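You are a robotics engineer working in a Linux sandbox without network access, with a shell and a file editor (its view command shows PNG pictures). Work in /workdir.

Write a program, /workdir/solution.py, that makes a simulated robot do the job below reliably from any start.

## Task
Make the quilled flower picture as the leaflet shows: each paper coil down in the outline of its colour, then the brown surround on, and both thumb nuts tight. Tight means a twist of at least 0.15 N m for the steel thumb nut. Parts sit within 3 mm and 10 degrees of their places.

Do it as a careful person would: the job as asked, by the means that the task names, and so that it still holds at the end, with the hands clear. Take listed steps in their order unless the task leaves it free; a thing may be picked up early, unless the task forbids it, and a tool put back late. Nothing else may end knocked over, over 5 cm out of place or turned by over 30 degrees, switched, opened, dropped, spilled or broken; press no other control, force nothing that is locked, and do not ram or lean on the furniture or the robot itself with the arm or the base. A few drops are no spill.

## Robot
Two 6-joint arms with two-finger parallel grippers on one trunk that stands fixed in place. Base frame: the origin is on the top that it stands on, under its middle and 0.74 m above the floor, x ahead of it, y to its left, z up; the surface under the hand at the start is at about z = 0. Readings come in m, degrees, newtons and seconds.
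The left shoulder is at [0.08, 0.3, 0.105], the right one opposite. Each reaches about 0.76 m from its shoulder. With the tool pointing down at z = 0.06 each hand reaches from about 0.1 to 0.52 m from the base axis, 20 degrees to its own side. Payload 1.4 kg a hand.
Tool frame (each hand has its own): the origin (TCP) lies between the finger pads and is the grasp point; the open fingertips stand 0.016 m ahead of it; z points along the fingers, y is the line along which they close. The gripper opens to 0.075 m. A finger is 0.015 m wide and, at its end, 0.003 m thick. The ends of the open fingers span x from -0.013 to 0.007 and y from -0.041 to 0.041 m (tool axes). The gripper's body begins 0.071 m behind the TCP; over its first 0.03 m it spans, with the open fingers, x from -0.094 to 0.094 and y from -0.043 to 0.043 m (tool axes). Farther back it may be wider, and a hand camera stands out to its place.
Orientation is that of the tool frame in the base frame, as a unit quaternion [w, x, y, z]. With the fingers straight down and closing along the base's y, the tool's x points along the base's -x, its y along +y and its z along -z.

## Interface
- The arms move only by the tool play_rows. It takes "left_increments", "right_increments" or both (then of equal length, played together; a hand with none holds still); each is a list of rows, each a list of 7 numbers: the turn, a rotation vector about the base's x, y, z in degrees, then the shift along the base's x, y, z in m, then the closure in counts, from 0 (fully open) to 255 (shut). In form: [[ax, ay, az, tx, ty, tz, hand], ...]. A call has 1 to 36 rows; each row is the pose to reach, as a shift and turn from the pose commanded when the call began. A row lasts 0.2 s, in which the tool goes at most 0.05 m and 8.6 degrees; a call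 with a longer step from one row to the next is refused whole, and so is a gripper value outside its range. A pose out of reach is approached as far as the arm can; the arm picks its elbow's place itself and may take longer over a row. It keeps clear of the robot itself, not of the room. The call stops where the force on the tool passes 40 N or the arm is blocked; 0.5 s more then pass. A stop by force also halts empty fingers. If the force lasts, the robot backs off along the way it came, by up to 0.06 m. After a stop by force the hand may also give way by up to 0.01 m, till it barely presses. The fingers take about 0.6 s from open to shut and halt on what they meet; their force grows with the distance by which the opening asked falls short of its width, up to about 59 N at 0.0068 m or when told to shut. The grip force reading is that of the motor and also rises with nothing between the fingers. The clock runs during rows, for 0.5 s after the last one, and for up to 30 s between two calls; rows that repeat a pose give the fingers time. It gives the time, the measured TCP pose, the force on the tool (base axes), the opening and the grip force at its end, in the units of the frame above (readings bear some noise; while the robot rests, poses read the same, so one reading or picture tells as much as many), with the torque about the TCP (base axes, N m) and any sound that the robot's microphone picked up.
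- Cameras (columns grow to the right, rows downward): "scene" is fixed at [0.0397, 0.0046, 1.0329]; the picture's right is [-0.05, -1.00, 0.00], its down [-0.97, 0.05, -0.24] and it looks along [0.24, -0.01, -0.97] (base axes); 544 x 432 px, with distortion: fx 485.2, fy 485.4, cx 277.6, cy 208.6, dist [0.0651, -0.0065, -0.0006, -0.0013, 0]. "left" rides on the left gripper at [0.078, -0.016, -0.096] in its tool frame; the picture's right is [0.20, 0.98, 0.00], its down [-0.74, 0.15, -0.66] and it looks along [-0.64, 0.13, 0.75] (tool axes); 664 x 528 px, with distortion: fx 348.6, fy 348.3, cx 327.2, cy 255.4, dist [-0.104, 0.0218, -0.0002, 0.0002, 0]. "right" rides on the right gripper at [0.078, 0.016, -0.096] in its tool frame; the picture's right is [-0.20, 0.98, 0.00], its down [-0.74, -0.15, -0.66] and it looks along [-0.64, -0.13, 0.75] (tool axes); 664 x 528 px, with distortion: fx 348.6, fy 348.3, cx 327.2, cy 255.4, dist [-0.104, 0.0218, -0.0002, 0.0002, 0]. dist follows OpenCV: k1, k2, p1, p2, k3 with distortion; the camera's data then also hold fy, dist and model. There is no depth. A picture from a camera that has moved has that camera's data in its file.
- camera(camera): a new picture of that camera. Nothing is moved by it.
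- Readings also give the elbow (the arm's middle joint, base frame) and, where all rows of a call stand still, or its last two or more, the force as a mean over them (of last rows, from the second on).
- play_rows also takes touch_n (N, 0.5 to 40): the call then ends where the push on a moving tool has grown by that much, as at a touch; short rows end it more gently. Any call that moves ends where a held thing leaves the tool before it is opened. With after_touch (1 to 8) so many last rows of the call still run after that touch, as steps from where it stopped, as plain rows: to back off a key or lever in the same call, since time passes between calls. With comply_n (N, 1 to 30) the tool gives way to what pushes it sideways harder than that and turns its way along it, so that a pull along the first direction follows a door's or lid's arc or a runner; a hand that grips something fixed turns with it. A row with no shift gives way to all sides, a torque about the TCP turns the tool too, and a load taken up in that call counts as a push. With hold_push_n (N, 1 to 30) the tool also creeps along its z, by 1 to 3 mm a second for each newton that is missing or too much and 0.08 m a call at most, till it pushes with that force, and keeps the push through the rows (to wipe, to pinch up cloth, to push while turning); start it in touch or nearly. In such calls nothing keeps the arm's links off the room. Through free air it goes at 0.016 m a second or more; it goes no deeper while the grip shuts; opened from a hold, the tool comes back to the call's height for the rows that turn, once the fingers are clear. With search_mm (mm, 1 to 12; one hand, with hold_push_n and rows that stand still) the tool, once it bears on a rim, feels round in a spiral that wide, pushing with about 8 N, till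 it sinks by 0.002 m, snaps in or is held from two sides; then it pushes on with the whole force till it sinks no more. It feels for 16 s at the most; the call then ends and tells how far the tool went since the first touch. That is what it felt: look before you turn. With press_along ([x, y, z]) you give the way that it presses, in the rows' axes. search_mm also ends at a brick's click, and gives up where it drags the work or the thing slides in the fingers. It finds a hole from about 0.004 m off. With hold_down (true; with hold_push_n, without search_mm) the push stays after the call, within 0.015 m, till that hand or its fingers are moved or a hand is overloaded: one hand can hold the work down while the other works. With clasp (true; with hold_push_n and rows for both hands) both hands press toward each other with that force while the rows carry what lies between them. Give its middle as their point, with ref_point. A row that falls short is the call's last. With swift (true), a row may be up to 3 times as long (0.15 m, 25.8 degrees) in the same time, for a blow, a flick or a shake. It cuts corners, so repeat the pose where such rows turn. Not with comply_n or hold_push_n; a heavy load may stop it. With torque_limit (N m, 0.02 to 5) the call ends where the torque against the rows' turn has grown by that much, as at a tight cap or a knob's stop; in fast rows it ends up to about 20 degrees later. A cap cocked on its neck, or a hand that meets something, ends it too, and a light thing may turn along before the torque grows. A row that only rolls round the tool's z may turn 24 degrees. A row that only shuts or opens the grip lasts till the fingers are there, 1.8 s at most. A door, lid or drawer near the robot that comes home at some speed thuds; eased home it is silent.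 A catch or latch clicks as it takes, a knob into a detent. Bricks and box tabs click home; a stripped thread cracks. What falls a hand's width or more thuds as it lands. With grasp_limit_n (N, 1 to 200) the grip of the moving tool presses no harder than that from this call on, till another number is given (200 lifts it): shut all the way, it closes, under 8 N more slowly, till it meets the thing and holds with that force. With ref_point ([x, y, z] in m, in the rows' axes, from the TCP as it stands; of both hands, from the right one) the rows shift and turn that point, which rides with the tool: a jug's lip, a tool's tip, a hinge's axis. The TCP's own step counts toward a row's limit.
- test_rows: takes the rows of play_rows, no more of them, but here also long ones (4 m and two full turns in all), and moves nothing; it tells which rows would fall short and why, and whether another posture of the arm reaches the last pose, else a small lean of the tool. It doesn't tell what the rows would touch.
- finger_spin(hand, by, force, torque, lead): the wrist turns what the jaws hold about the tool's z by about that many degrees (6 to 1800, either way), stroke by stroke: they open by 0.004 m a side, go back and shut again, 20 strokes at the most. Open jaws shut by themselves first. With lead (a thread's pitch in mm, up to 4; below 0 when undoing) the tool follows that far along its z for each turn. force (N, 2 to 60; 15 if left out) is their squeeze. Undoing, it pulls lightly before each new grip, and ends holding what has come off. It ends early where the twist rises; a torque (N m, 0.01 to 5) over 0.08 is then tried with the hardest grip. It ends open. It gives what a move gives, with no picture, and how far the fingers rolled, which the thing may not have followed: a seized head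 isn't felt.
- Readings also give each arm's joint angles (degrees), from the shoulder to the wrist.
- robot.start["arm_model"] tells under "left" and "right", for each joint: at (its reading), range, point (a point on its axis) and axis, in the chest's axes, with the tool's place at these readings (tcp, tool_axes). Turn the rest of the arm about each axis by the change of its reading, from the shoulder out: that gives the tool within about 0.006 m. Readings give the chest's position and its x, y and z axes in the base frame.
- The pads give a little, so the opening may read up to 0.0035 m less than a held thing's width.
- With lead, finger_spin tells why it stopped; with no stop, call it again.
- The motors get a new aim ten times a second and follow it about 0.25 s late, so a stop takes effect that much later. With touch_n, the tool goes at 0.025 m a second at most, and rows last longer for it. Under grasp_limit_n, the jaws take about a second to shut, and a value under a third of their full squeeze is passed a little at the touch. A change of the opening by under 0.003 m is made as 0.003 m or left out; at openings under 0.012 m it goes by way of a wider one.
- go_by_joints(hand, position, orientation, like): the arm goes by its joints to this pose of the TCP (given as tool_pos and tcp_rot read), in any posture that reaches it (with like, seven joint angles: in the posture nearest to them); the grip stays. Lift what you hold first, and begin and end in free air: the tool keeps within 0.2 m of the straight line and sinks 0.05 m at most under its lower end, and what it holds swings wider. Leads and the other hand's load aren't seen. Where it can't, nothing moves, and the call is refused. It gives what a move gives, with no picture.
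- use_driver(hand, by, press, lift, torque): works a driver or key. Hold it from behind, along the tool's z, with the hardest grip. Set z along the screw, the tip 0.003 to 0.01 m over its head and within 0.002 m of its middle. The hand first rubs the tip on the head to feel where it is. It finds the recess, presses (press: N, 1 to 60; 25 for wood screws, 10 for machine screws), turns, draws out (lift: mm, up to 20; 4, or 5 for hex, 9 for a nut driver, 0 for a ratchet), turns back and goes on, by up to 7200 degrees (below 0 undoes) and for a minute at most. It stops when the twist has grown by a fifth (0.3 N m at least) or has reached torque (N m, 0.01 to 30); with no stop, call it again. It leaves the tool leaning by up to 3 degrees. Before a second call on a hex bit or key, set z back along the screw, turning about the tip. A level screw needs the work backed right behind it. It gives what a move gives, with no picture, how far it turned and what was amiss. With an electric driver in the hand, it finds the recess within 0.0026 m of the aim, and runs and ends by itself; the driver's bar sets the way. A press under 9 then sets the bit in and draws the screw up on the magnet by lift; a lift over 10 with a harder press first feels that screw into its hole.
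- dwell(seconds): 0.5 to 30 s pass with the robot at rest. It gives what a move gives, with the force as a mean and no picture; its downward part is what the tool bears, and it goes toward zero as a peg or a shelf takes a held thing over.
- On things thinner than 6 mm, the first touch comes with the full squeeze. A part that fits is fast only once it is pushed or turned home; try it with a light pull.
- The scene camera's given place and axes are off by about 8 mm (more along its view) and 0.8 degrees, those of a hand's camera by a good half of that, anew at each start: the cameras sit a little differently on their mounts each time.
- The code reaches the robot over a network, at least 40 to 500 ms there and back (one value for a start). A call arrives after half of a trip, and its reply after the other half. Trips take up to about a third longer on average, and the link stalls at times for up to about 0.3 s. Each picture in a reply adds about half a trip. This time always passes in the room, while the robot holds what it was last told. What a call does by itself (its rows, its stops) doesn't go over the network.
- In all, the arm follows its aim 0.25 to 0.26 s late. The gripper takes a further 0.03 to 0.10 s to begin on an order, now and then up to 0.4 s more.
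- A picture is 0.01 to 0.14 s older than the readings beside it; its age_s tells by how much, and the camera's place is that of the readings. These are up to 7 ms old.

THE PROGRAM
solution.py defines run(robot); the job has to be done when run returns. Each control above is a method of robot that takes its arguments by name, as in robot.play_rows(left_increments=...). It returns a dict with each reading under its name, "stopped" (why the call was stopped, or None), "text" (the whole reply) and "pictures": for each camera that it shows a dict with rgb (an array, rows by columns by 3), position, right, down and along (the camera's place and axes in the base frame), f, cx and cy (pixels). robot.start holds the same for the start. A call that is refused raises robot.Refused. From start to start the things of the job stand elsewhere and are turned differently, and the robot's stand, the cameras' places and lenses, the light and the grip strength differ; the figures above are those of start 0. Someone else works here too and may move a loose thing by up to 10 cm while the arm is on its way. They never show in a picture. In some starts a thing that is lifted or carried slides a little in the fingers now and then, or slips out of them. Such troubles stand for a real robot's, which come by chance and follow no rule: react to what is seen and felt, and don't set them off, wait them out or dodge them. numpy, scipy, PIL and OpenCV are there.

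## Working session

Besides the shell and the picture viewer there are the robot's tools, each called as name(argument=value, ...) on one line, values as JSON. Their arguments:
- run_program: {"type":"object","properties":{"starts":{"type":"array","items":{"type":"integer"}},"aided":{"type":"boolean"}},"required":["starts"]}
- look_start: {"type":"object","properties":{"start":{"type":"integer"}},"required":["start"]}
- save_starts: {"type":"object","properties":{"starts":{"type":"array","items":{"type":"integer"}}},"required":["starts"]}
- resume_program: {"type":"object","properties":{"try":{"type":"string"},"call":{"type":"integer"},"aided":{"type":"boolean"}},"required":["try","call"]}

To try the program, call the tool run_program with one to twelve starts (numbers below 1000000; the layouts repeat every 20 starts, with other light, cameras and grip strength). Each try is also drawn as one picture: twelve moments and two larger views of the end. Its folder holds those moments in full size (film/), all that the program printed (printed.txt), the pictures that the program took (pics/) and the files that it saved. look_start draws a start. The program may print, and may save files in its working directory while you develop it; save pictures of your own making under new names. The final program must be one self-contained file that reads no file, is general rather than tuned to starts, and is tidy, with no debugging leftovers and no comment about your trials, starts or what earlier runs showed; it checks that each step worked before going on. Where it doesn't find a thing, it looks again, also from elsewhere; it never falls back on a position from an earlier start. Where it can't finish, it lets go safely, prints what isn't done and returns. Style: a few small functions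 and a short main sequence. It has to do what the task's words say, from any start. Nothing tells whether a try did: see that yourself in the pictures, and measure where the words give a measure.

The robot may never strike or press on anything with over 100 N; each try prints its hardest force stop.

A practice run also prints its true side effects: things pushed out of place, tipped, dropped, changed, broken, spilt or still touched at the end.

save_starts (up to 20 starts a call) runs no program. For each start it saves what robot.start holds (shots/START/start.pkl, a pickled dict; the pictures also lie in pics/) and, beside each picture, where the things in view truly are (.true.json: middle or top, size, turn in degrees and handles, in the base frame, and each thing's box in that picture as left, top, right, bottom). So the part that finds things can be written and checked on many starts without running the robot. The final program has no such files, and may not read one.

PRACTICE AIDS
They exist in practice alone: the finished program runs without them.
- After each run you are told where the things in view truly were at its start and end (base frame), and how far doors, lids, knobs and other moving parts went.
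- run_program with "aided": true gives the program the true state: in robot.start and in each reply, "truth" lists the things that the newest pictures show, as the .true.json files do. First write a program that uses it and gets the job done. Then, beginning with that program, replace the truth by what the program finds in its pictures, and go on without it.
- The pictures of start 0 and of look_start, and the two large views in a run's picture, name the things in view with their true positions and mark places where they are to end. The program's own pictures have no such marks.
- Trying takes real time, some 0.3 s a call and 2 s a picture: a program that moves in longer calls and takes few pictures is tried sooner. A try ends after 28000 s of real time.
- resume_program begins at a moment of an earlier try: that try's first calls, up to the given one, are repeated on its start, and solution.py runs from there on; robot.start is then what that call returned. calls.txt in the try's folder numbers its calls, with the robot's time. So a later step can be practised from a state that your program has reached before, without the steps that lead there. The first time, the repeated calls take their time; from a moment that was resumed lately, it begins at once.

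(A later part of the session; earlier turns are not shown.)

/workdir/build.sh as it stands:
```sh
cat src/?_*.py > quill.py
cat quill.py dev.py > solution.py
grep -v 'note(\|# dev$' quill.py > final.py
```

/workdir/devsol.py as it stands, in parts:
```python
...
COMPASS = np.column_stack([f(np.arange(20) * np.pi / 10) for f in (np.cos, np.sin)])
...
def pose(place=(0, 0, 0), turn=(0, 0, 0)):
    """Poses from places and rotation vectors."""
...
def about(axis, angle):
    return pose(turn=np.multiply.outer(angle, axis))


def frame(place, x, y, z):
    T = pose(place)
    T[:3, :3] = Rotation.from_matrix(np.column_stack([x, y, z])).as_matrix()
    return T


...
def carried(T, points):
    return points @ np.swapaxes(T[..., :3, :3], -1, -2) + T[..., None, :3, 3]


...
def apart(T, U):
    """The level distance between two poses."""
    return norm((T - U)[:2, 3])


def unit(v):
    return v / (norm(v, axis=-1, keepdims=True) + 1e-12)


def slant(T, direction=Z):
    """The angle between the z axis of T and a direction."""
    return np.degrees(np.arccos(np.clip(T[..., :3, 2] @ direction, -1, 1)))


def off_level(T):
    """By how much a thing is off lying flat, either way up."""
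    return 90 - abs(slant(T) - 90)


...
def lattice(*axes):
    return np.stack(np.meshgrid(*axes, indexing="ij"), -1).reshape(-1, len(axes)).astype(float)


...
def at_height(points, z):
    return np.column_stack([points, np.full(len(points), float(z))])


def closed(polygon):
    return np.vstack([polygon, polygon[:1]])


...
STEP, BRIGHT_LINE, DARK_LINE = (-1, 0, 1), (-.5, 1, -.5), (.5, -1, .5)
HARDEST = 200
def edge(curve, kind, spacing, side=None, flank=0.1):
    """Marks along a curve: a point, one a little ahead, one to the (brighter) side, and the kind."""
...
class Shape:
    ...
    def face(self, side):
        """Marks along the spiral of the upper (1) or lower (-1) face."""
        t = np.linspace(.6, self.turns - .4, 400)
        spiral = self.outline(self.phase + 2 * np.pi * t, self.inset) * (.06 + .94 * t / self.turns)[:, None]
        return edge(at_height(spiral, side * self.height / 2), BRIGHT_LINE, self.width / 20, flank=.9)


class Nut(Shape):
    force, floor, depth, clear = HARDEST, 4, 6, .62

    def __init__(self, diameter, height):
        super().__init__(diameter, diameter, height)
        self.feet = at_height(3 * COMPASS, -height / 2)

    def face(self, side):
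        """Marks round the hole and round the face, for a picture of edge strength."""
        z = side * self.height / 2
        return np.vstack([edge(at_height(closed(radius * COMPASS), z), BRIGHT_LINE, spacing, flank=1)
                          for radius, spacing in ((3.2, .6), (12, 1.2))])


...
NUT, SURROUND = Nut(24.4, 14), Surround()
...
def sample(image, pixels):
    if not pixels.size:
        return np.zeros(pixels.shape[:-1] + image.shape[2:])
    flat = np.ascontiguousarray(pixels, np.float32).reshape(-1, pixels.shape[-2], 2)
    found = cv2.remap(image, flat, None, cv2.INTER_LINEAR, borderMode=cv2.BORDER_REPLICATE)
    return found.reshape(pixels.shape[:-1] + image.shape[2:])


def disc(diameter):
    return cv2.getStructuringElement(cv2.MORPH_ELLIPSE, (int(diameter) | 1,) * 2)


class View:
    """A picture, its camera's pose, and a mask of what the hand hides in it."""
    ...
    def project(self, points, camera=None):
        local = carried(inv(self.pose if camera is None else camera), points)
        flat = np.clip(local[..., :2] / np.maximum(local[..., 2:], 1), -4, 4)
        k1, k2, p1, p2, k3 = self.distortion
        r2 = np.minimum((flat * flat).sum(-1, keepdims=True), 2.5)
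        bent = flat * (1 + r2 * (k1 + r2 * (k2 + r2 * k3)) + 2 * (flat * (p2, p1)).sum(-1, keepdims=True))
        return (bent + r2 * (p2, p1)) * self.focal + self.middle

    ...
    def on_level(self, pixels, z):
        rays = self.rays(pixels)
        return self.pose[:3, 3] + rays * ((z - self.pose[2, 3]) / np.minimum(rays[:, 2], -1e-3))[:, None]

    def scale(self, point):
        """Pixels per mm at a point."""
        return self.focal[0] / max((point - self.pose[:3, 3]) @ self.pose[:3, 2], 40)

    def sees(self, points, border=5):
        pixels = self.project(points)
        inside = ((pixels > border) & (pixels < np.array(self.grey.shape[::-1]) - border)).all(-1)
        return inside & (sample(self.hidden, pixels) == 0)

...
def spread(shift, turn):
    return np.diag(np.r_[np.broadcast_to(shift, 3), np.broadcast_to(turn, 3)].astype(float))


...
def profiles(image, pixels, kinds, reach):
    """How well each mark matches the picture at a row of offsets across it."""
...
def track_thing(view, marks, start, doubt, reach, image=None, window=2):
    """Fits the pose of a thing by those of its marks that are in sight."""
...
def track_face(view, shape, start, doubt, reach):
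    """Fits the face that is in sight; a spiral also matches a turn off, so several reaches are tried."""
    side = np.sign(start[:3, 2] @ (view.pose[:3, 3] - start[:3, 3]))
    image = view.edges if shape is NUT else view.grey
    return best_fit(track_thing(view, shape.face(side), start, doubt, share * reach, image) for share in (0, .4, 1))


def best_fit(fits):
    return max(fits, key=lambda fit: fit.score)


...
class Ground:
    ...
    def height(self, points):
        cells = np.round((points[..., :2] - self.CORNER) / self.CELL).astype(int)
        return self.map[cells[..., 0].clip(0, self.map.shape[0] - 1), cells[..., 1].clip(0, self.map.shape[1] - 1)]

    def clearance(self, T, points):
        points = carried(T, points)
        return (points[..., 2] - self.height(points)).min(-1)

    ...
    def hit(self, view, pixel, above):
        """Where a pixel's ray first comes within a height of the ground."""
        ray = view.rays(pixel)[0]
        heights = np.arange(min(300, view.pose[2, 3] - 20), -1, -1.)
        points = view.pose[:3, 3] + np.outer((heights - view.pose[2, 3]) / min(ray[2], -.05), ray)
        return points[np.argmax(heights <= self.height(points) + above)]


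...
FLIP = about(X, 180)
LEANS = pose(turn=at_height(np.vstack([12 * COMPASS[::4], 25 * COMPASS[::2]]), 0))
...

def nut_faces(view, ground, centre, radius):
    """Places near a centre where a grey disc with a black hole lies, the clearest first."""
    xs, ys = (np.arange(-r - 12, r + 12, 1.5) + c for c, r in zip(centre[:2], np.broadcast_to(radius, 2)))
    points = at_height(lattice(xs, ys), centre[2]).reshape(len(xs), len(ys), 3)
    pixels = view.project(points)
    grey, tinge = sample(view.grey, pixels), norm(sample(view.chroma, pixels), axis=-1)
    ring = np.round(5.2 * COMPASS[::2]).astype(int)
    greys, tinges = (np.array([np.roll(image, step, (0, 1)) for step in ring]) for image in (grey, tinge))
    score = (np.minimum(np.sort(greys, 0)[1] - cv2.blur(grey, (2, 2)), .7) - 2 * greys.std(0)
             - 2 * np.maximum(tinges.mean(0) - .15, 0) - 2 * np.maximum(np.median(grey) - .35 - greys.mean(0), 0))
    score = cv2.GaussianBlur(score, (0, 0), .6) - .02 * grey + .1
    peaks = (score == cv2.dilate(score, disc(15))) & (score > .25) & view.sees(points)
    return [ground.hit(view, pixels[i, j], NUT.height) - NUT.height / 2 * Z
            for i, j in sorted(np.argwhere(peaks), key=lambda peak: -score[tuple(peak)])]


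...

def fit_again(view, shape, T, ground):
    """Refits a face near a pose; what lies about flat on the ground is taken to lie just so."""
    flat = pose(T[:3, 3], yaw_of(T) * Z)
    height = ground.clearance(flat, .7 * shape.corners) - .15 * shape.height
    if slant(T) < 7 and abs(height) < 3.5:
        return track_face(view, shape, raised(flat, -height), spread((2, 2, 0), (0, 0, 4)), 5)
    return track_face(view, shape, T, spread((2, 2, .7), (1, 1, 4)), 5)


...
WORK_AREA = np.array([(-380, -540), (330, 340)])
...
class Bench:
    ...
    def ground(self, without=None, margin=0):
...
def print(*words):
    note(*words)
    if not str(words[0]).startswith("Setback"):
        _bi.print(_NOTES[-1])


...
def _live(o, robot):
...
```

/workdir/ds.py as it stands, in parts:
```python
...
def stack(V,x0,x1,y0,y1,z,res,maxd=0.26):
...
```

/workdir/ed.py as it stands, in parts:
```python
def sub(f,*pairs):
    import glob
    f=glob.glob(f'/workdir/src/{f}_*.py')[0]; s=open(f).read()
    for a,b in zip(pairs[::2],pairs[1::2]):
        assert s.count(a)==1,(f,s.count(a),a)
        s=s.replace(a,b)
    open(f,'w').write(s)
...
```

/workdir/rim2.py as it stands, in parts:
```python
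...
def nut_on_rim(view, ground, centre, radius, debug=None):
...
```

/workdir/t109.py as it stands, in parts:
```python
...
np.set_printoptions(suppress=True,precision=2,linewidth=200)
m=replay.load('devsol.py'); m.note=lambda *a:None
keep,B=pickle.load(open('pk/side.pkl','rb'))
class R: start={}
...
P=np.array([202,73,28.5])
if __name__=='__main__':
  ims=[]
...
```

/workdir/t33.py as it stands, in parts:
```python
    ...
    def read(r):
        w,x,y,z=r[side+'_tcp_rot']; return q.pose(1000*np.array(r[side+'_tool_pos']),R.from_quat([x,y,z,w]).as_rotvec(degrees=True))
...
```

```bash
cd /workdir && cat > t115.py <<'E'
import pickle,numpy as np,cv2,replay,sys
np.set_printoptions(suppress=True,precision=2,linewidth=200)
m=replay.load('devsol.py'); m.note=lambda *a:None
class R: start={}
def load(p):
    keep,B=pickle.load(open(p,'rb')); return {k[0]:k for k in keep},m._live(B,R())
up,bu=load('pk/upside.pkl'); si,bs=load('pk/side.pkl')
def view(k):
    i,fn,d,T,tint,h=k; v=m.View(dict(d,rgb=cv2.imread(fn)[...,::-1]),tint); v.pose=T; v.hidden=np.unpackbits(h).reshape(v.grey.shape).copy(); return v
def crop(v,P,pts=None,size=360,img=None):
    u=v.project(P[None])[0]; sc=v.scale(P)*40; M=np.array([[size/sc,0,size/2-u[0]*size/sc],[0,size/sc,size/2-u[1]*size/sc]])
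    a=cv2.warpAffine(v.rgb if img is None else np.dstack([img]*3),M,(size,size),flags=cv2.INTER_CUBIC).clip(0,255).astype(np.uint8)
    for p in [] if pts is None else v.project(pts)@M[:,:2].T+M[:,2]: cv2.circle(a,tuple(int(z) for z in p),2,(255,0,0),-1)
    return a
def rings(*rs): return np.vstack([m.edge(m.at_height(m.closed(r*m.COMPASS),z),m.BRIGHT_LINE,s,flank=1) for r,z,s in rs])
if __name__=='__main__':
  for C,U in (7,-3),(7.5,-3),(8,-3),(8.5,-3),(8,-2),(7.5,-2),(7,-2),(7.5,-1),(7,-1):
    out=[];ims=[];ims2=[]
    for i,P in (549,(170,87,23)),(551,(170,87,23)),(602,(170,87,23)),(615,(-92,-181,23)),(643,(-92,-181,23)):
        v=view(up[i]); mk=rings((3.2,-7,.6),(C,-7,1.2),(12,U,1.2))
        f=m.best_fit(m.track_thing(v,mk,m.pose(np.array(P,float))@m.FLIP,m.spread((3,3,0),0),r,v.edges) for r in (0,3,8))
        out.append(f"{f.score:.2f} {f.pose[:2,3]}"); ims.append(crop(v,f.pose[:3,3],m.carried(f.pose,mk[::3,0]),300)); ims2.append(crop(v,f.pose[:3,3],None,300,(v.edges+1.4)*80))
    print(C,U,out)
    if (C,U)==(7.5,-3): cv2.imwrite('v/a.png',np.vstack([np.hstack(ims),np.hstack(ims2)])[...,::-1])
E
python t115.py
```

```text
7 -3 ['0.38 [169.52  86.37]', '0.32 [169.42  86.41]', '0.35 [169.63  86.41]', '0.17 [ -95.07 -183.47]', '0.09 [ -90.82 -185.4 ]']
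7.5 -3 ['0.69 [169.36  86.39]', '0.67 [169.52  86.37]', '0.64 [169.55  86.33]', '0.20 [ -95.14 -183.28]', '0.18 [ -89.37 -181.92]']
8 -3 ['0.82 [169.48  86.25]', '0.78 [169.6   86.27]', '0.81 [169.55  86.31]', '0.16 [ -95.32 -183.35]', '0.08 [ -91.21 -181.38]']
8.5 -3 ['0.81 [169.75  86.28]', '0.71 [169.73  86.34]', '0.80 [169.7   86.41]', '0.14 [ -95.28 -183.4 ]', '0.05 [ -91.45 -181.54]']
8 -2 ['0.73 [169.43  86.23]', '0.65 [169.44  86.28]', '0.61 [169.38  86.31]', '0.13 [ -94.53 -184.16]', '0.16 [ -90.03 -181.76]']
7.5 -2 ['0.58 [169.27  86.34]', '0.45 [169.3   86.55]', '0.38 [169.24  86.51]', '0.18 [ -95.27 -183.34]', '0.16 [ -89.54 -181.74]']
7 -2 ['0.34 [169.48  86.44]', '0.21 [169.16  86.51]', '0.15 [169.32  86.52]', '0.15 [ -94.68 -183.83]', '0.16 [ -89.74 -181.63]']
7.5 -1 ['0.42 [169.59  86.26]', '0.41 [169.66  86.45]', '0.30 [169.72  86.37]', '0.17 [ -94.96 -183.52]', '0.19 [ -89.11 -176.83]']
7 -1 ['0.15 [169.64  86.39]', '0.12 [169.68  86.5 ]', '0.04 [169.73  86.37]', '0.15 [ -94.21 -184.44]', '0.13 [ -90.23 -180.9 ]']
```

View /workdir/v/a.png

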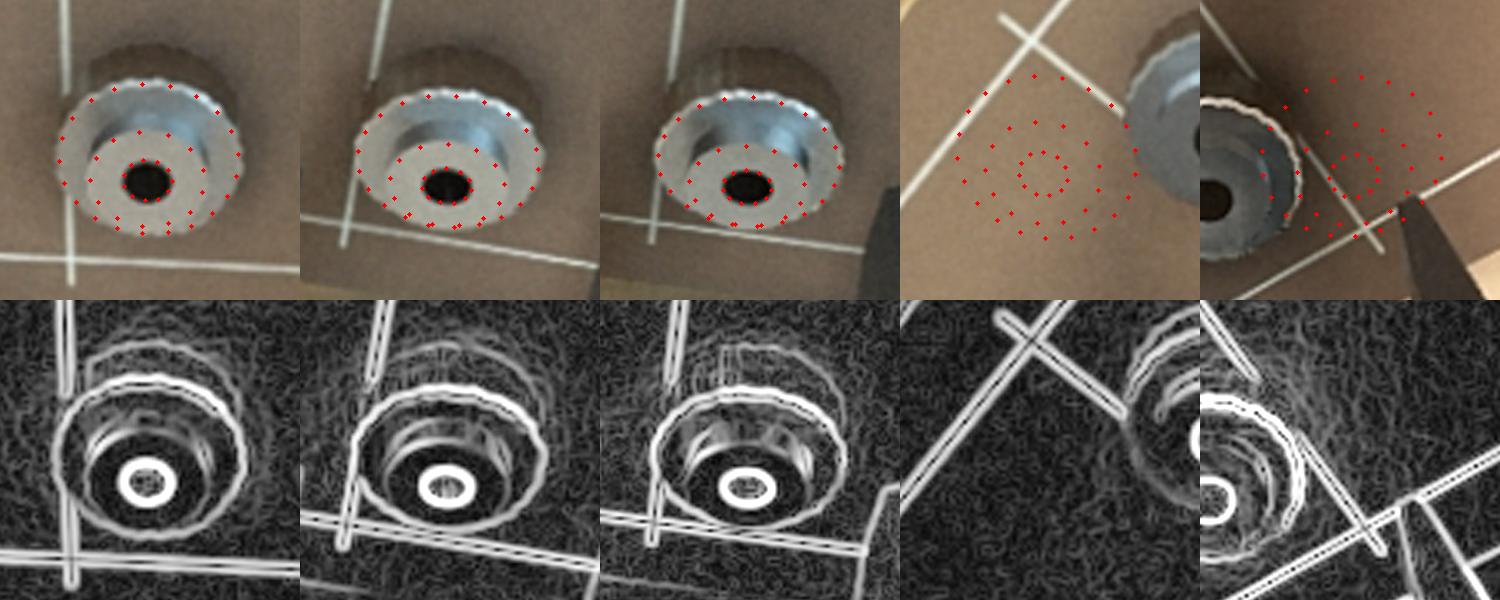

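```bash
cd /workdir && cat > rim3.py <<'E'
def ring(radius, z, spacing):
    return edge(at_height(closed(radius * COMPASS), z), BRIGHT_LINE, spacing, flank=1)

def nut_marks(eye):
    """Marks on the edges that show from a place in the nut's own frame."""
    side = np.sign(eye[2])
    far = np.vstack([ring(12.1, 7 if side < 0 else -3, 1.2)])
    near = [ring(3.2, 7 * side, .6), ring(12.1, 7, 1.2)] if side > 0 else [ring(3.2, -7, .6), ring(8.2, -7, 2), ring(12.1, -3, 1.2)]
    far = far[((eye - far[:, 0]) * far[:, 0])[:, :2].sum(1) > 0]
    return np.vstack(near + [far])

def track_rim(view, T, reach):
    marks = nut_marks((inv(T) @ view.pose)[:3, 3])
    return track_thing(view, marks, T, spread((3, 3, 0), (0, 0, 8)), reach, view.edges)
E
cat > t116.py <<'E'
from t115 import *
import time
exec(open('rim2.py').read(),vars(m)); exec(open('rim3.py').read(),vars(m))
P=np.array([202,73,28.5]); g=bs.ground(); ims=[]
for i in (744,750,754,761,765,794,798,800):
    v=view(si[i]); t0=time.time()
    fits=[m.track_rim(v,m.pose(P+(3,-3,-.3),yaw*m.Z)@m.about(m.Y,90),6) for yaw in range(0,360,15)]
    fits=[m.track_rim(v,f.pose,1) for f in fits]
    fits.sort(key=lambda f:-f.score); ax=lambda T:round(np.degrees(np.arctan2(T[1,2],T[0,2])))
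    print(i,f"{v.scale(P):.1f}",[(round(f.score,2),round(f.found.mean(),2),f.pose[:2,3].round(1).tolist(),ax(f.pose)) for f in fits[:3]],round(time.time()-t0,2))
    T=fits[0].pose; ims.append(np.vstack([crop(v,P,m.carried(T,m.nut_marks((m.inv(T)@v.pose)[:3,3])[::3,0]),200),crop(v,P,None,200,(v.edges+1.4)*80)]))
cv2.imwrite('v/a.png',np.hstack(ims)[...,::-1])
for i in list(si)[:33:2]:
    v=view(si[i]); d=[]; m.nut_on_rim(v,g,m.WORK_AREA.mean(0),np.ptp(m.WORK_AREA,axis=0)/2,d)
    fits=[m.track_rim(v,x[1],1) for x in d]
    if fits: f=m.best_fit(fits); print(i,f"{f.score:.2f} {f.found.mean():.2f} sc {v.scale(f.pose[:3,3]):.1f}",f.pose[:3,3].round())
E
python t116.py
```

```text
744 1.0 [(np.float64(0.8), np.float64(0.8), [203.2, 73.9], 75), (np.float64(0.8), np.float64(0.8), [203.2, 73.9], 75), (np.float64(0.78), np.float64(0.79), [203.2, 73.9], 75)] 0.39
750 2.1 [(np.float64(0.67), np.float64(0.5), [202.7, 73.1], 74), (np.float64(0.27), np.float64(0.32), [206.2, 72.0], 66), (np.float64(0.26), np.float64(0.3), [204.8, 71.6], 1)] 0.39
754 1.0 [(np.float64(0.8), np.float64(0.8), [203.1, 73.8], 75), (np.float64(0.8), np.float64(0.78), [203.1, 73.8], 75), (np.float64(0.53), np.float64(0.6), [204.2, 77.7], -106)] 0.33
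761 1.0 [(np.float64(0.5), np.float64(0.47), [199.3, 75.4], 34), (np.float64(0.47), np.float64(0.46), [205.0, 77.1], -105), (np.float64(0.46), np.float64(0.46), [199.3, 75.1], 32)] 0.35
765 1.6 [(np.float64(0.62), np.float64(0.48), [202.8, 73.1], 74), (np.float64(0.5), np.float64(0.46), [204.0, 76.8], -107), (np.float64(0.31), np.float64(0.37), [214.2, 73.5], 16)] 0.36
794 1.0 [(np.float64(0.5), np.float64(0.49), [198.2, 74.9], 79), (np.float64(0.4), np.float64(0.38), [193.9, 65.6], -100), (np.float64(0.37), np.float64(0.37), [205.5, 75.7], 153)] 0.33
798 1.2 [(np.float64(0.5), np.float64(0.54), [203.4, 72.2], 156), (np.float64(0.49), np.float64(0.27), [190.9, 75.4], 82), (np.float64(0.48), np.float64(0.51), [203.4, 72.3], 156)] 0.29
800 1.6 [(np.float64(0.41), np.float64(0.33), [215.0, 69.4], 74), (np.float64(0.37), np.float64(0.52), [199.4, 78.1], -112), (np.float64(0.37), np.float64(0.31), [202.2, 73.0], -107)] 0.37
742 0.21 0.34 sc 1.3 [ 102. -195.   28.]
747 0.34 0.30 sc 1.4 [  76. -208.   28.]
752 0.26 0.38 sc 1.7 [ -47. -175.   28.]
757 0.24 0.24 sc 2.2 [-26. -98.  52.]
761 0.31 0.31 sc 1.9 [-71. 104.  52.]
765 0.62 0.46 sc 1.6 [203.  73.  28.]
769 0.29 0.36 sc 1.8 [ -69. -101.   52.]
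773 0.19 0.25 sc 1.9 [ 104. -253.   28.]
779 0.30 0.37 sc 1.1 [ -98. -121.   28.]
783 0.53 0.48 sc 1.3 [ 233. -291.   12.]
787 0.33 0.37 sc 1.2 [  32. -383.   28.]
791 0.18 0.37 sc 1.6 [ 188. -389.   28.]
796 0.41 0.54 sc 1.4 [-46. 111.  52.]
800 0.67 0.57 sc 1.5 [217.  69.  12.]
804 0.22 0.34 sc 1.6 [-75. 264.  28.]
808 0.22 0.31 sc 2.2 [ 99. 327.  28.]
812 0.39 0.40 sc 1.6 [  65. -106.   28.]
```

View /workdir/v/a.png

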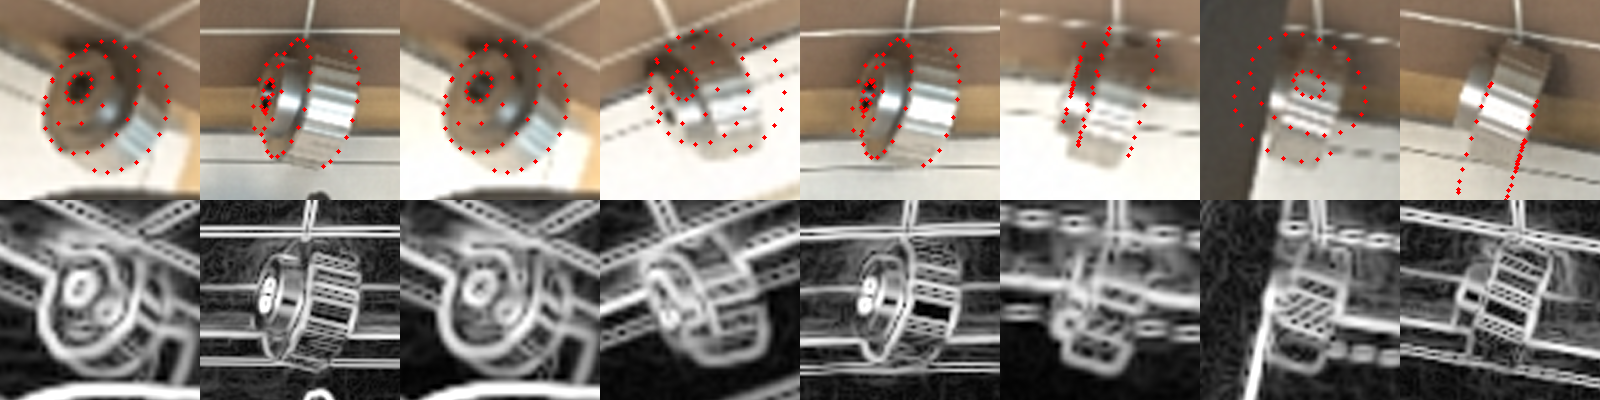

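```bash
cd /workdir && cat > e2.py <<'E'
from ed import *
sub('a','''        """Marks round the hole and round the face, for a picture of edge strength."""
        z = side * self.height / 2
        return np.vstack([edge(at_height(closed(radius * COMPASS), z), BRIGHT_LINE, spacing, flank=1)
                          for radius, spacing in ((3.2, .6), (12, 1.2))])
''','''        """Marks round the hole and the knurled disc, for a picture of edge strength; below, a collar stands out."""
        end = side * self.height / 2
        return np.vstack([edge(at_height(closed(radius * COMPASS), z), BRIGHT_LINE, spacing, flank=1)
                          for radius, z, spacing in ((3.2, end, .6), (12, end + self.collar * (side < 0), 1.2))])
''','''    force, floor, depth, clear = HARDEST, 4, 6, .62
''','''    force, floor, depth, clear, collar = HARDEST, 4, 6, .62, 4
''')
s=open('src/d_things.py').read()
a=s.index('def nut_faces'); b=s.index('def fit_again')
s=s[:a]+'''def from_above(view, centre, radius):
    """A level grid of points round a centre, and their pixels."""
    xs, ys = (np.arange(-r - 12, r + 12, 1.5) + c for c, r in zip(centre[:2], np.broadcast_to(radius, 2)))
    points = at_height(lattice(xs, ys), centre[2]).reshape(len(xs), len(ys), 3)
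    return points, view.project(points)


def around(image, radius):
    """The image shifted to all sides."""
    return np.array([np.roll(image, step, (0, 1)) for step in np.round(radius * COMPASS[::2]).astype(int)])


def peaks(score, least):
    """The indices of a map's peaks, the highest first."""
    found = map(tuple, np.argwhere((score == cv2.dilate(score, disc(15))) & (score > least)))
    return sorted(found, key=lambda peak: -score[peak])


def nut_faces(view, ground, centre, radius):
    """Places near a centre where a grey disc with a black hole lies, the clearest first."""
    points, pixels = from_above(view, centre, radius)
    grey = sample(view.grey, pixels)
    greys, tinges = around(grey, 5.2), around(norm(sample(view.chroma, pixels), axis=-1), 5.2)
    score = (np.minimum(np.sort(greys, 0)[1] - cv2.blur(grey, (2, 2)), .7) - 2 * greys.std(0)
             - 2 * np.maximum(tinges.mean(0) - .15, 0) - 2 * np.maximum(np.median(grey) - .35 - greys.mean(0), 0))
    score, seen = cv2.GaussianBlur(score, (0, 0), .6) - .02 * grey + .1, view.sees(points)
    return [ground.hit(view, pixels[peak], NUT.height) - NUT.height / 2 * Z for peak in peaks(score, .25) if seen[peak]]


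def nuts_on_rim(view, ground, centre, radius):
    """Fits of nuts near a centre that stand on their rims and show the camera their black holes, the best first."""
    points, pixels = from_above(view, centre, radius)
    grey, fits = sample(view.grey, pixels), []
    plain = view.sees(points) & (around(sample(view.vividness, pixels), 3).mean(0) < .6)
    for peak in peaks((np.sort(around(grey, 3.4), 0)[1] - cv2.blur(grey, (2, 2))) * plain, .2)[:8]:
        hole = ground.hit(view, pixels[peak], NUT.width / 2)
        hole[2] = ground.height(hole) + NUT.width / 2
        x, y, _ = view.pose[:3, 3] - hole
        faces = pose(hole, np.outer(np.degrees(np.arctan2(y, x)) + np.arange(-60, 61, 15), Z)) @ about(Y, 90)
        starts = faces @ pose(-NUT.height / 2 * Z)
        fits.append(best_fit(track_face(view, NUT, T, spread((2, 2, 0), (0, 0, 6)), 3) for T in [*starts, *starts @ FLIP]))
    facing = [fit for fit in fits if abs(fit.pose[:3, 2] @ unit((view.pose - fit.pose)[:3, 3])) > .25]
    return sorted((fit for fit in facing if fit.score > NUT.clear), key=lambda fit: -fit.score)


def fit_nut(view, ground, was):
    """The pose of a nut that lies either way up, leans or stands on its rim about where it was, or None."""
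    spots = sorted(nut_faces(view, ground, was[:3, 3] + 7 * Z, 25), key=lambda spot: norm(spot - was[:3, 3]))
    for start in pose(spots + [was[:3, 3]]):
        ways = np.array([start, start @ FLIP])
        fit = best_fit(track_face(view, NUT, way, spread((3, 3, 0), 0), 8) for way in ways)
        if fit.score < .8:
            leans = (ways[:, None] @ LEANS).reshape(-1, 4, 4)
            leaning = best_fit(track_face(view, NUT, lean, spread(3, (10, 10, 0)), 8) for lean in leans)
            fit = best_fit([fit, leaning]) if off_level(leaning.pose) > 8 else fit
            fit = best_fit([fit] + nuts_on_rim(view, ground, was[:3, 3], 40))
        if fit.score > NUT.clear and ground.clearance(fit.pose, .5 * NUT.corners) > -3:
            return fit.pose
    return None


'''+s[b:]
open('src/d_things.py','w').write(s)
E
python e2.py && sh build.sh && cp solution.py devsol.py && cp final_v2.py solution.py && cat > t117.py <<'E'
from t115 import *
import time
m.NUT.clear=.45
ax=lambda T:round(np.degrees(np.arctan2(T[1,2],T[0,2])))
for data,b in (si,bs),(up,bu):
  g=b.ground()
  for i in list(data)[:34]:
    v=view(data[i]); t0=time.time()
    if v.scale(v.on_level(v.middle,25)[0])<.8: continue
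    fits=m.nuts_on_rim(v,g,np.r_[m.WORK_AREA.mean(0),28],np.ptp(m.WORK_AREA,axis=0)/2)
    if fits: print(i,' | '.join(f"{f.score:.2f} {f.found.mean():.2f} sc{v.scale(f.pose[:3,3]):.1f} {f.pose[:3,3].round()} {ax(f.pose)} f{abs(f.pose[:3,2]@m.unit((v.pose-f.pose)[:3,3])):.2f}" for f in fits[:3]),round(time.time()-t0,1))
E
cat > t118.py <<'E'
from t115 import *
import time
for i,P in (536,(160,80,23)),(549,(170,87,23)),(551,(170,87,23)),(566,(175,80,23)),(602,(170,87,23)),(615,(-92,-181,23)),(643,(-92,-181,23)),(515,(138,63,23)),(517,(138,63,23)),(536,(157,-68,23)):
    v=view(up[i]); t0=time.time(); T=m.fit_nut(v,bu.fixed,m.pose(np.array(P,float)))
    print(i,None if T is None else (T[:3,3],round(m.slant(T)),[round(float(m.track_face(v,m.NUT,T@w,m.spread((3,3,0),0),8).score),2) for w in (np.eye(4),m.FLIP)]),round(time.time()-t0,1))
for i in 744,750,754,761,765,794,798,800:
    v=view(si[i]); t0=time.time(); T=m.fit_nut(v,bs.fixed,m.pose(np.array((190,80,28.2))))
    print(i,None if T is None else (T[:3,3],T[:3,2]),round(time.time()-t0,1))
E
(python t118.py > o1.txt 2>&1 &) ; python t117.py; cat o1.txt
```

```text
742 0.46 0.46 sc1.2 [ 256. -185.   68.] -55 f0.82 2.4
744 0.82 0.82 sc1.0 [204.  74.  28.] 74 f0.72 | 0.48 0.39 sc1.9 [-60.  33.  47.] 145 f0.40 | 0.48 0.48 sc1.3 [ 266. -208.   68.] 52 f0.40 2.4
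747 0.51 0.55 sc2.8 [-54. -35.  47.] -161 f0.36 2.4
750 0.55 0.48 sc2.0 [203.  73.  28.] 74 f0.33 | 0.52 0.51 sc1.7 [ 254. -178.   68.] -79 f0.85 | 0.46 0.47 sc1.7 [ 253. -155.   68.] -41 f0.94 2.3
752 0.50 0.45 sc1.1 [ 255. -184.   68.] -56 f0.83 3.1
754 0.78 0.82 sc1.0 [203.  74.  28.] 74 f0.72 | 0.47 0.36 sc1.4 [ 250. -213.   68.] 110 f0.52 2.4
759 0.51 0.60 sc1.9 [-66. -24.  47.] 1 f0.26 | 0.49 0.46 sc1.7 [-18. -29.  57.] 131 f0.54 2.3
761 0.68 0.62 sc1.0 [199.  76.  28.] 37 f0.73 | 0.51 0.58 sc1.3 [-30. -35.  47.] 159 f0.73 2.3
765 0.68 0.50 sc1.6 [203.  73.  28.] 74 f0.35 | 0.46 0.39 sc1.2 [ 247. -259.   60.] -112 f0.51 2.3
767 0.47 0.41 sc1.1 [262. -45.  68.] 45 f0.69 2.2
769 0.61 0.44 sc1.2 [-250. -391.   72.] -33 f0.39 | 0.48 0.50 sc2.1 [-22. -22.  47.] 126 f0.33 2.1
771 0.52 0.42 sc1.0 [ 255. -186.   68.] -48 f0.84 | 0.49 0.39 sc1.0 [ 269. -169.   68.] 179 f0.88 | 0.47 0.46 sc0.9 [ 268. -213.   68.] -22 f0.93 2.0
773 0.49 0.43 sc1.2 [ 263. -229.   68.] 27 f0.40 | 0.46 0.50 sc1.3 [ 242. -229.   60.] -99 f0.44 2.1
777 0.73 0.47 sc0.8 [259. -63.  68.] -22 f0.53 | 0.52 0.55 sc0.9 [ 249. -211.   68.] -98 f0.38 2.1
779 0.93 0.84 sc0.6 [204.  75.  28.] 74 f0.83 | 0.52 0.53 sc1.2 [-270.   35.   72.] -102 f0.87 0.9
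783 0.47 0.50 sc1.3 [ 256. -257.   68.] 144 f0.55 | 0.47 0.47 sc1.1 [251.   6.  60.] -80 f0.68 2.2
785 0.58 0.58 sc0.9 [250. -26.  60.] 59 f0.93 | 0.54 0.51 sc0.9 [258. -68.  60.] -114 f0.86 1.5
789 0.54 0.53 sc1.1 [ 249. -114.   60.] 45 f0.93 | 0.51 0.48 sc1.1 [ 260. -195.   76.] 161 f0.54 | 0.47 0.46 sc1.1 [ 249. -212.   68.] 98 f0.41 2.0
794 0.59 0.54 sc0.9 [246.  90.  68.] -52 f0.63 2.1
798 0.51 0.54 sc2.6 [23. -8. 57.] -129 f0.30 2.3
800 0.45 0.40 sc1.6 [196.  80.  28.] -139 f0.36 2.4
802 0.55 0.52 sc2.2 [ 35. 112.  28.] -93 f0.39 1.4
810 0.51 0.45 sc1.2 [ 256. -185.   68.] -53 f0.84 2.6
812 0.80 0.83 sc1.0 [204.  74.  28.] 73 f0.72 2.6
515 0.52 0.44 sc1.5 [ 268. -176.   76.] 176 f0.67 2.5
517 0.45 0.50 sc3.2 [108. 189.  28.] 56 f0.72 2.7
521 0.52 0.35 sc3.0 [135.  63.  42.] -11 f0.68 2.8
522 0.54 0.49 sc3.0 [134.  62.  42.] -22 f0.67 2.3
528 0.54 0.56 sc1.5 [ -1. -94.  52.] -61 f0.83 2.4
530 0.81 0.61 sc1.7 [173.  87.  28.] -163 f0.77 | 0.53 0.54 sc2.9 [30. 29. 57.] -159 f0.33 | 0.47 0.49 sc2.9 [59.  9. 47.] -75 f0.27 2.7
533 0.82 0.57 sc1.6 [173.  85.  28.] 154 f0.78 | 0.52 0.39 sc1.8 [-59.  25.  57.] 117 f0.55 2.5
536 0.50 0.39 sc1.6 [178.  89.  28.] -156 f0.64 2.3
538 0.56 0.51 sc1.5 [ -1. -94.  52.] -63 f0.83 | 0.50 0.42 sc1.3 [260. 167.  68.] -147 f0.81 | 0.46 0.49 sc2.0 [-60. -30.  47.] -147 f0.40 2.6
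540 0.81 0.61 sc1.7 [173.  87.  28.] -164 f0.77 | 0.53 0.56 sc3.1 [30. 20. 57.] -53 f0.30 2.3
543 0.79 0.56 sc1.6 [173.  85.  28.] 153 f0.78 | 0.51 0.49 sc0.9 [-251. -370.   72.] -61 f0.61 2.1
549 0.66 0.52 sc2.5 [154. -61.  42.] 126 f0.81 | 0.46 0.46 sc2.1 [177.  86.  28.] 178 f0.61 | 0.45 0.39 sc1.7 [265. 192.  76.] -168 f0.89 2.0
553 0.53 0.42 sc2.4 [154. -61.  42.] 130 f0.80 | 0.46 0.46 sc2.0 [177.  86.  28.] -180 f0.62 2.4
555 0.58 0.51 sc1.5 [ -1. -93.  52.] -63 f0.84 2.5
557 0.76 0.64 sc1.7 [173.  87.  28.] -164 f0.77 2.4
560 0.82 0.56 sc1.6 [173.  85.  28.] 154 f0.78 | 0.56 0.57 sc1.9 [-71.  32.  57.] 9 f0.33 2.3
566 0.52 0.60 sc2.5 [155. -60.  42.] -42 f0.78 | 0.45 0.31 sc1.7 [261. 117.  68.] 159 f0.78 2.2
568 0.46 0.39 sc1.8 [252. 120.  68.] 39 f0.88 2.4
570 0.60 0.40 sc2.5 [154. -62.  42.] 125 f0.81 | 0.54 0.49 sc2.1 [178.  87.  28.] -173 f0.61 2.5
572 0.51 0.47 sc1.5 [ -1. -94.  52.] -63 f0.83 2.3
574 0.80 0.59 sc1.6 [173.  87.  28.] -162 f0.77 2.3
577 0.80 0.51 sc1.6 [173.  85.  28.] 154 f0.78 2.4
583 0.46 0.44 sc2.1 [178.  87.  28.] -172 f0.60 2.2
585 0.60 0.60 sc1.5 [ -1. -94.  52.] -61 f0.83 2.2
587 0.77 0.58 sc1.7 [173.  87.  28.] -163 f0.77 | 0.51 0.47 sc2.9 [30. 30. 57.] -159 f0.33 2.2
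590 0.84 0.59 sc1.6 [173.  85.  28.] 153 f0.78 2.3
596 0.54 0.64 sc2.5 [155. -58.  42.] -74 f0.80 | 0.47 0.36 sc1.7 [260. 117.  68.] 153 f0.74 2.1
598 0.69 0.54 sc1.8 [250. 123.  68.] 77 f0.45 2.1
536 (array([165.28,  86.07,  22.56]), 0, [0.78, 0.68]) 1.1
549 (array([169.86,  86.31,  22.62]), 180, [0.86, 0.42]) 0.1
551 (array([165.41,  85.76,  22.58]), 0, [0.68, 0.68]) 1.2
566 (array([169.95,  86.29,  22.5 ]), 180, [0.8, 0.41]) 0.1
602 (array([170.4 ,  86.46,  22.27]), 180, [0.76, 0.55]) 2.0
615 (array([ -81.39, -164.37,   22.96]), 180, [0.89, 0.43]) 0.1
643 None 0.9
515 (array([138.58,  63.1 ,  22.58]), 0, [0.91, 0.36]) 0.1
517 (array([138.54,  62.92,  22.79]), 0, [0.98, 0.45]) 0.1
536 (array([157.79, -68.49,  22.56]), 0, [0.87, 0.29]) 0.1
744 (array([203.55,  74.04,  28.2 ]), array([ 0.27,  0.96, -0.  ])) 0.8
750 None 1.6
754 (array([203.26,  73.85,  28.2 ]), array([ 0.29,  0.96, -0.  ])) 0.8
761 (array([194.99,  79.58,  30.05]), array([-0.45,  0.1 , -0.89])) 1.3
765 (array([202.84,  73.28,  28.2 ]), array([ 0.26,  0.96, -0.  ])) 1.1
794 (array([188.26,  81.09,  25.35]), array([ 0.52, -0.12,  0.84])) 1.4
798 None 0.5
800 None 1.4
```

```bash
cd /workdir && cat > t119.py <<'E'
from t115 import *
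def parts(v,T):
    eye=(m.inv(T)@v.pose)[:3,3]; side=np.sign(eye[2]); mk=m.NUT.face(side); r=np.linalg.norm(mk[:,0,:2],axis=1)
    far=rings((12.1,7 if side<0 else -3,1.2)); far=far[((eye-far[:,0])*far[:,0])[:,:2].sum(1)>0]
    out=[]
    for k in mk[r<5],mk[r>5],far:
        if not len(k): out.append(0); continue
        px=np.stack([v.project(m.carried(T,k[:,i])) for i in range(3)]); out.append(np.tanh(m.profiles(v.edges,px,k[:,3],0)[2]/.25).mean())
    g=lambda r:m.sample(v.grey,v.project(m.carried(T,m.at_height(r*m.COMPASS,7*side))))
    return '%3d %3d %3d c%3d'%(*(100*np.array(out)),100*(np.percentile(g(4.8),25)-np.percentile(g(1.8),75)))
m.NUT.clear=0
U=(169.7,86.3,23)
for data,b,cases in (up,bu,[(i,U,'flip') for i in (530,533,536,549,551,566,602)]+[(i,(-81.4,-164.4,23),'flip') for i in (615,620,643)]+[(515,(138.5,63,23),'up'),(536,(157.8,-68.5,23),'up'),(549,(157.8,-68.5,23),'up')]),(si,bs,[(i,(203,73.3,23),'rim') for i in (744,750,761,765,779,794,812)]):
  for i,P,kind in cases:
    v=view(data[i]); start=m.pose(np.array(P,float)); s=f"{i} {kind:4s} sc{v.scale(start[:3,3]):.1f} "
    for w in np.eye(4),m.FLIP:
        f=m.track_face(v,m.NUT,start@w,m.spread((3,3,0),0),8); s+=f"| {f.score:.2f} {parts(v,f.pose)} "
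    f=m.best_fit(m.track_face(v,m.NUT,start@w@l,m.spread(3,(10,10,0)),8) for w in (np.eye(4),m.FLIP) for l in m.LEANS); s+=f"| L{m.slant(f.pose):3.0f} {f.score:.2f} {parts(v,f.pose)} "
    fs=[f for f in m.nuts_on_rim(v,b.fixed,start[:3,3],15) if m.apart(f.pose,start)<15]
    if fs: f=fs[0]; s+=f"| R {f.score:.2f} {parts(v,f.pose)} ax{np.degrees(np.arctan2(f.pose[1,2],f.pose[0,2])):.0f}"
    print(s)
E
python t119.py
```

```text
530 flip sc1.6 | 0.62  50  67   3 c-65 | 0.54  99  30  89 c182 | L176 0.83  86  80  31 c125 | R 0.81  65  88 -27 c-64 ax-163
533 flip sc1.5 | 0.63  56  66 -29 c-78 | 0.48  99  21  91 c163 | L174 0.83  74  88  15 c 98 | R 0.81  63  90 -43 c-84 ax154
536 flip sc1.6 | 0.79  48  94 -22 c-50 | 0.76  99  62  79 c198 | L179 0.98  99  97 -22 c157 | R 0.51  99  25  -8 c190 ax-155
549 flip sc2.1 | 0.42 -65  98  30 c-28 | 0.88  99  81  65 c166 | L179 0.99  99  98   5 c166 | R 0.50  85  30 -21 c157 ax-171
551 flip sc2.2 | 0.67  10  97  -5 c-48 | 0.73  99  58  77 c192 | L178 1.00  99  99   2 c187 | R 0.35  99   0   3 c193 ax5
566 flip sc2.2 | 0.42 -64  98  22 c-22 | 0.85  99  77  72 c163 | L179 1.00  99  99  -4 c164 | R 0.42  56  34 -18 c160 ax179
602 flip sc2.4 | 0.58  -3  90   7 c-30 | 0.84  99  75  67 c172 | L179 0.99  99  99  10 c174 | R 0.42  99  12 -16 c172 ax12
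615 flip sc2.2 | 0.43 -52  92  76 c -4 | 0.89  99  83  77 c 97 | L178 0.95  99  92  48 c 98 | R 0.33  58  19   0 c 79 ax-44
620 flip sc2.2 | 0.49 -46  99  65 c  3 | 0.94  99  90  60 c107 | L176 0.99  99  98  25 c109 | R 0.30  51  19   2 c 74 ax53
643 flip sc2.2 | 0.52 -38  99   1 c-37 | 0.98  99  97   9 c106 | L179 0.99  99  99   8 c105 | R 0.37  25  42 -17 c  7 ax-174
515 up   sc2.2 | 0.91  99  86  41 c127 | 0.27  99 -11 -27 c128 | L  2 0.99  99  97 -15 c126 | R 0.49  53  46   4 c115 ax-3
536 up   sc1.6 | 0.87  99  80  60 c167 | 0.32  -2  49  65 c -9 | L  2 1.00  99  99 -16 c135 | R 0.63  82  52 -26 c117 ax129
549 up   sc2.3 | 0.48  15  58 -15 c110 | 0.52 -26  41  57 c-184 | L  4 0.99  76  45  -9 c167 | R 0.56  50   3 -30 c 93 ax-32
744 rim  sc1.0 | 0.40  34  42  22 c  3 | 0.35   1  52  -4 c-14 | L152 0.64  89  50  -2 c -1 | R 0.82  99  73  86 c 61 ax74
750 rim  sc2.0 | 0.21  27  17   1 c-50 | 0.14  18  12  30 c-59 | L150 0.50  72  37 -14 c-84 | R 0.37  29  40  20 c-73 ax-113
761 rim  sc1.0 | 0.35  25  39 -27 c  7 | 0.32  46  24  -8 c -5 | L 24 0.68  89  56   3 c-22 | R 0.68  80  61   2 c  2 ax37
765 rim  sc1.6 | 0.12   5  15  -8 c-34 | 0.26  30  23  -1 c -5 | L165 0.48  26  59  -3 c-21 | R 0.67  67  67  67 c -1 ax74
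779 rim  sc0.6 | 0.24  31  34 -22 c-54 | 0.48  54  41 -24 c-39 | L134 0.91  54  58 -32 c-42 | R 0.93  96  93  89 c 50 ax74
794 rim  sc0.9 | 0.19  13  21   2 c-27 | 0.32  63  15 -21 c-44 | L 32 0.75  95  64 -45 c -9 
812 rim  sc1.0 | 0.36  17  45   4 c  6 | 0.33  30  34 -13 c-48 | L 37 0.69  78  64  20 c -3 | R 0.81  99  71  68 c 60 ax71
```

```bash
cd /workdir && cat > t120.py <<'E'
from t115 import *
U=(169.7,86.3,23)
V=[(view(up[i]),P) for i,P in [(i,U) for i in (530,533,536,549,551,566,602)]+[(i,(-81.4,-164.4,23)) for i in (615,620,643)]]
for r in 11.6,11.8,12,12.2:
  for z in -2.5,-3,-3.5:
    mk=rings((3.2,-7,.6),(r,z,1.2))
    print(r,z,np.array([m.best_fit(m.track_thing(v,mk,m.pose(np.array(P,float))@m.FLIP,m.spread((3,3,0),0),k,v.edges) for k in (0,3)).score for v,P in V]))
E
python t120.py
```

```text
11.6 -2.5 [0.38 0.32 0.47 0.42 0.49 0.42 0.4  0.6  0.62 0.77]
11.6 -3 [0.51 0.35 0.48 0.39 0.47 0.37 0.4  0.56 0.51 0.8 ]
11.6 -3.5 [0.51 0.39 0.49 0.38 0.45 0.33 0.44 0.52 0.45 0.7 ]
11.8 -2.5 [0.43 0.31 0.51 0.68 0.6  0.67 0.52 0.85 0.85 0.91]
11.8 -3 [0.55 0.44 0.5  0.67 0.59 0.63 0.65 0.79 0.82 0.92]
11.8 -3.5 [0.57 0.49 0.52 0.64 0.56 0.6  0.63 0.69 0.76 0.89]
12 -2.5 [0.63 0.48 0.83 0.88 0.76 0.87 0.64 0.92 0.95 0.98]
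12 -3 [0.54 0.48 0.76 0.88 0.73 0.85 0.84 0.89 0.94 0.98]
12 -3.5 [0.59 0.53 0.73 0.86 0.73 0.85 0.78 0.86 0.91 0.97]
12.2 -2.5 [0.79 0.74 0.97 0.98 0.96 0.97 0.86 0.96 0.98 0.98]
12.2 -3 [0.66 0.65 0.97 0.96 0.9  0.97 0.92 0.94 0.98 1.  ]
12.2 -3.5 [0.6  0.57 0.96 0.97 0.91 0.98 0.9  0.93 0.98 0.99]
```

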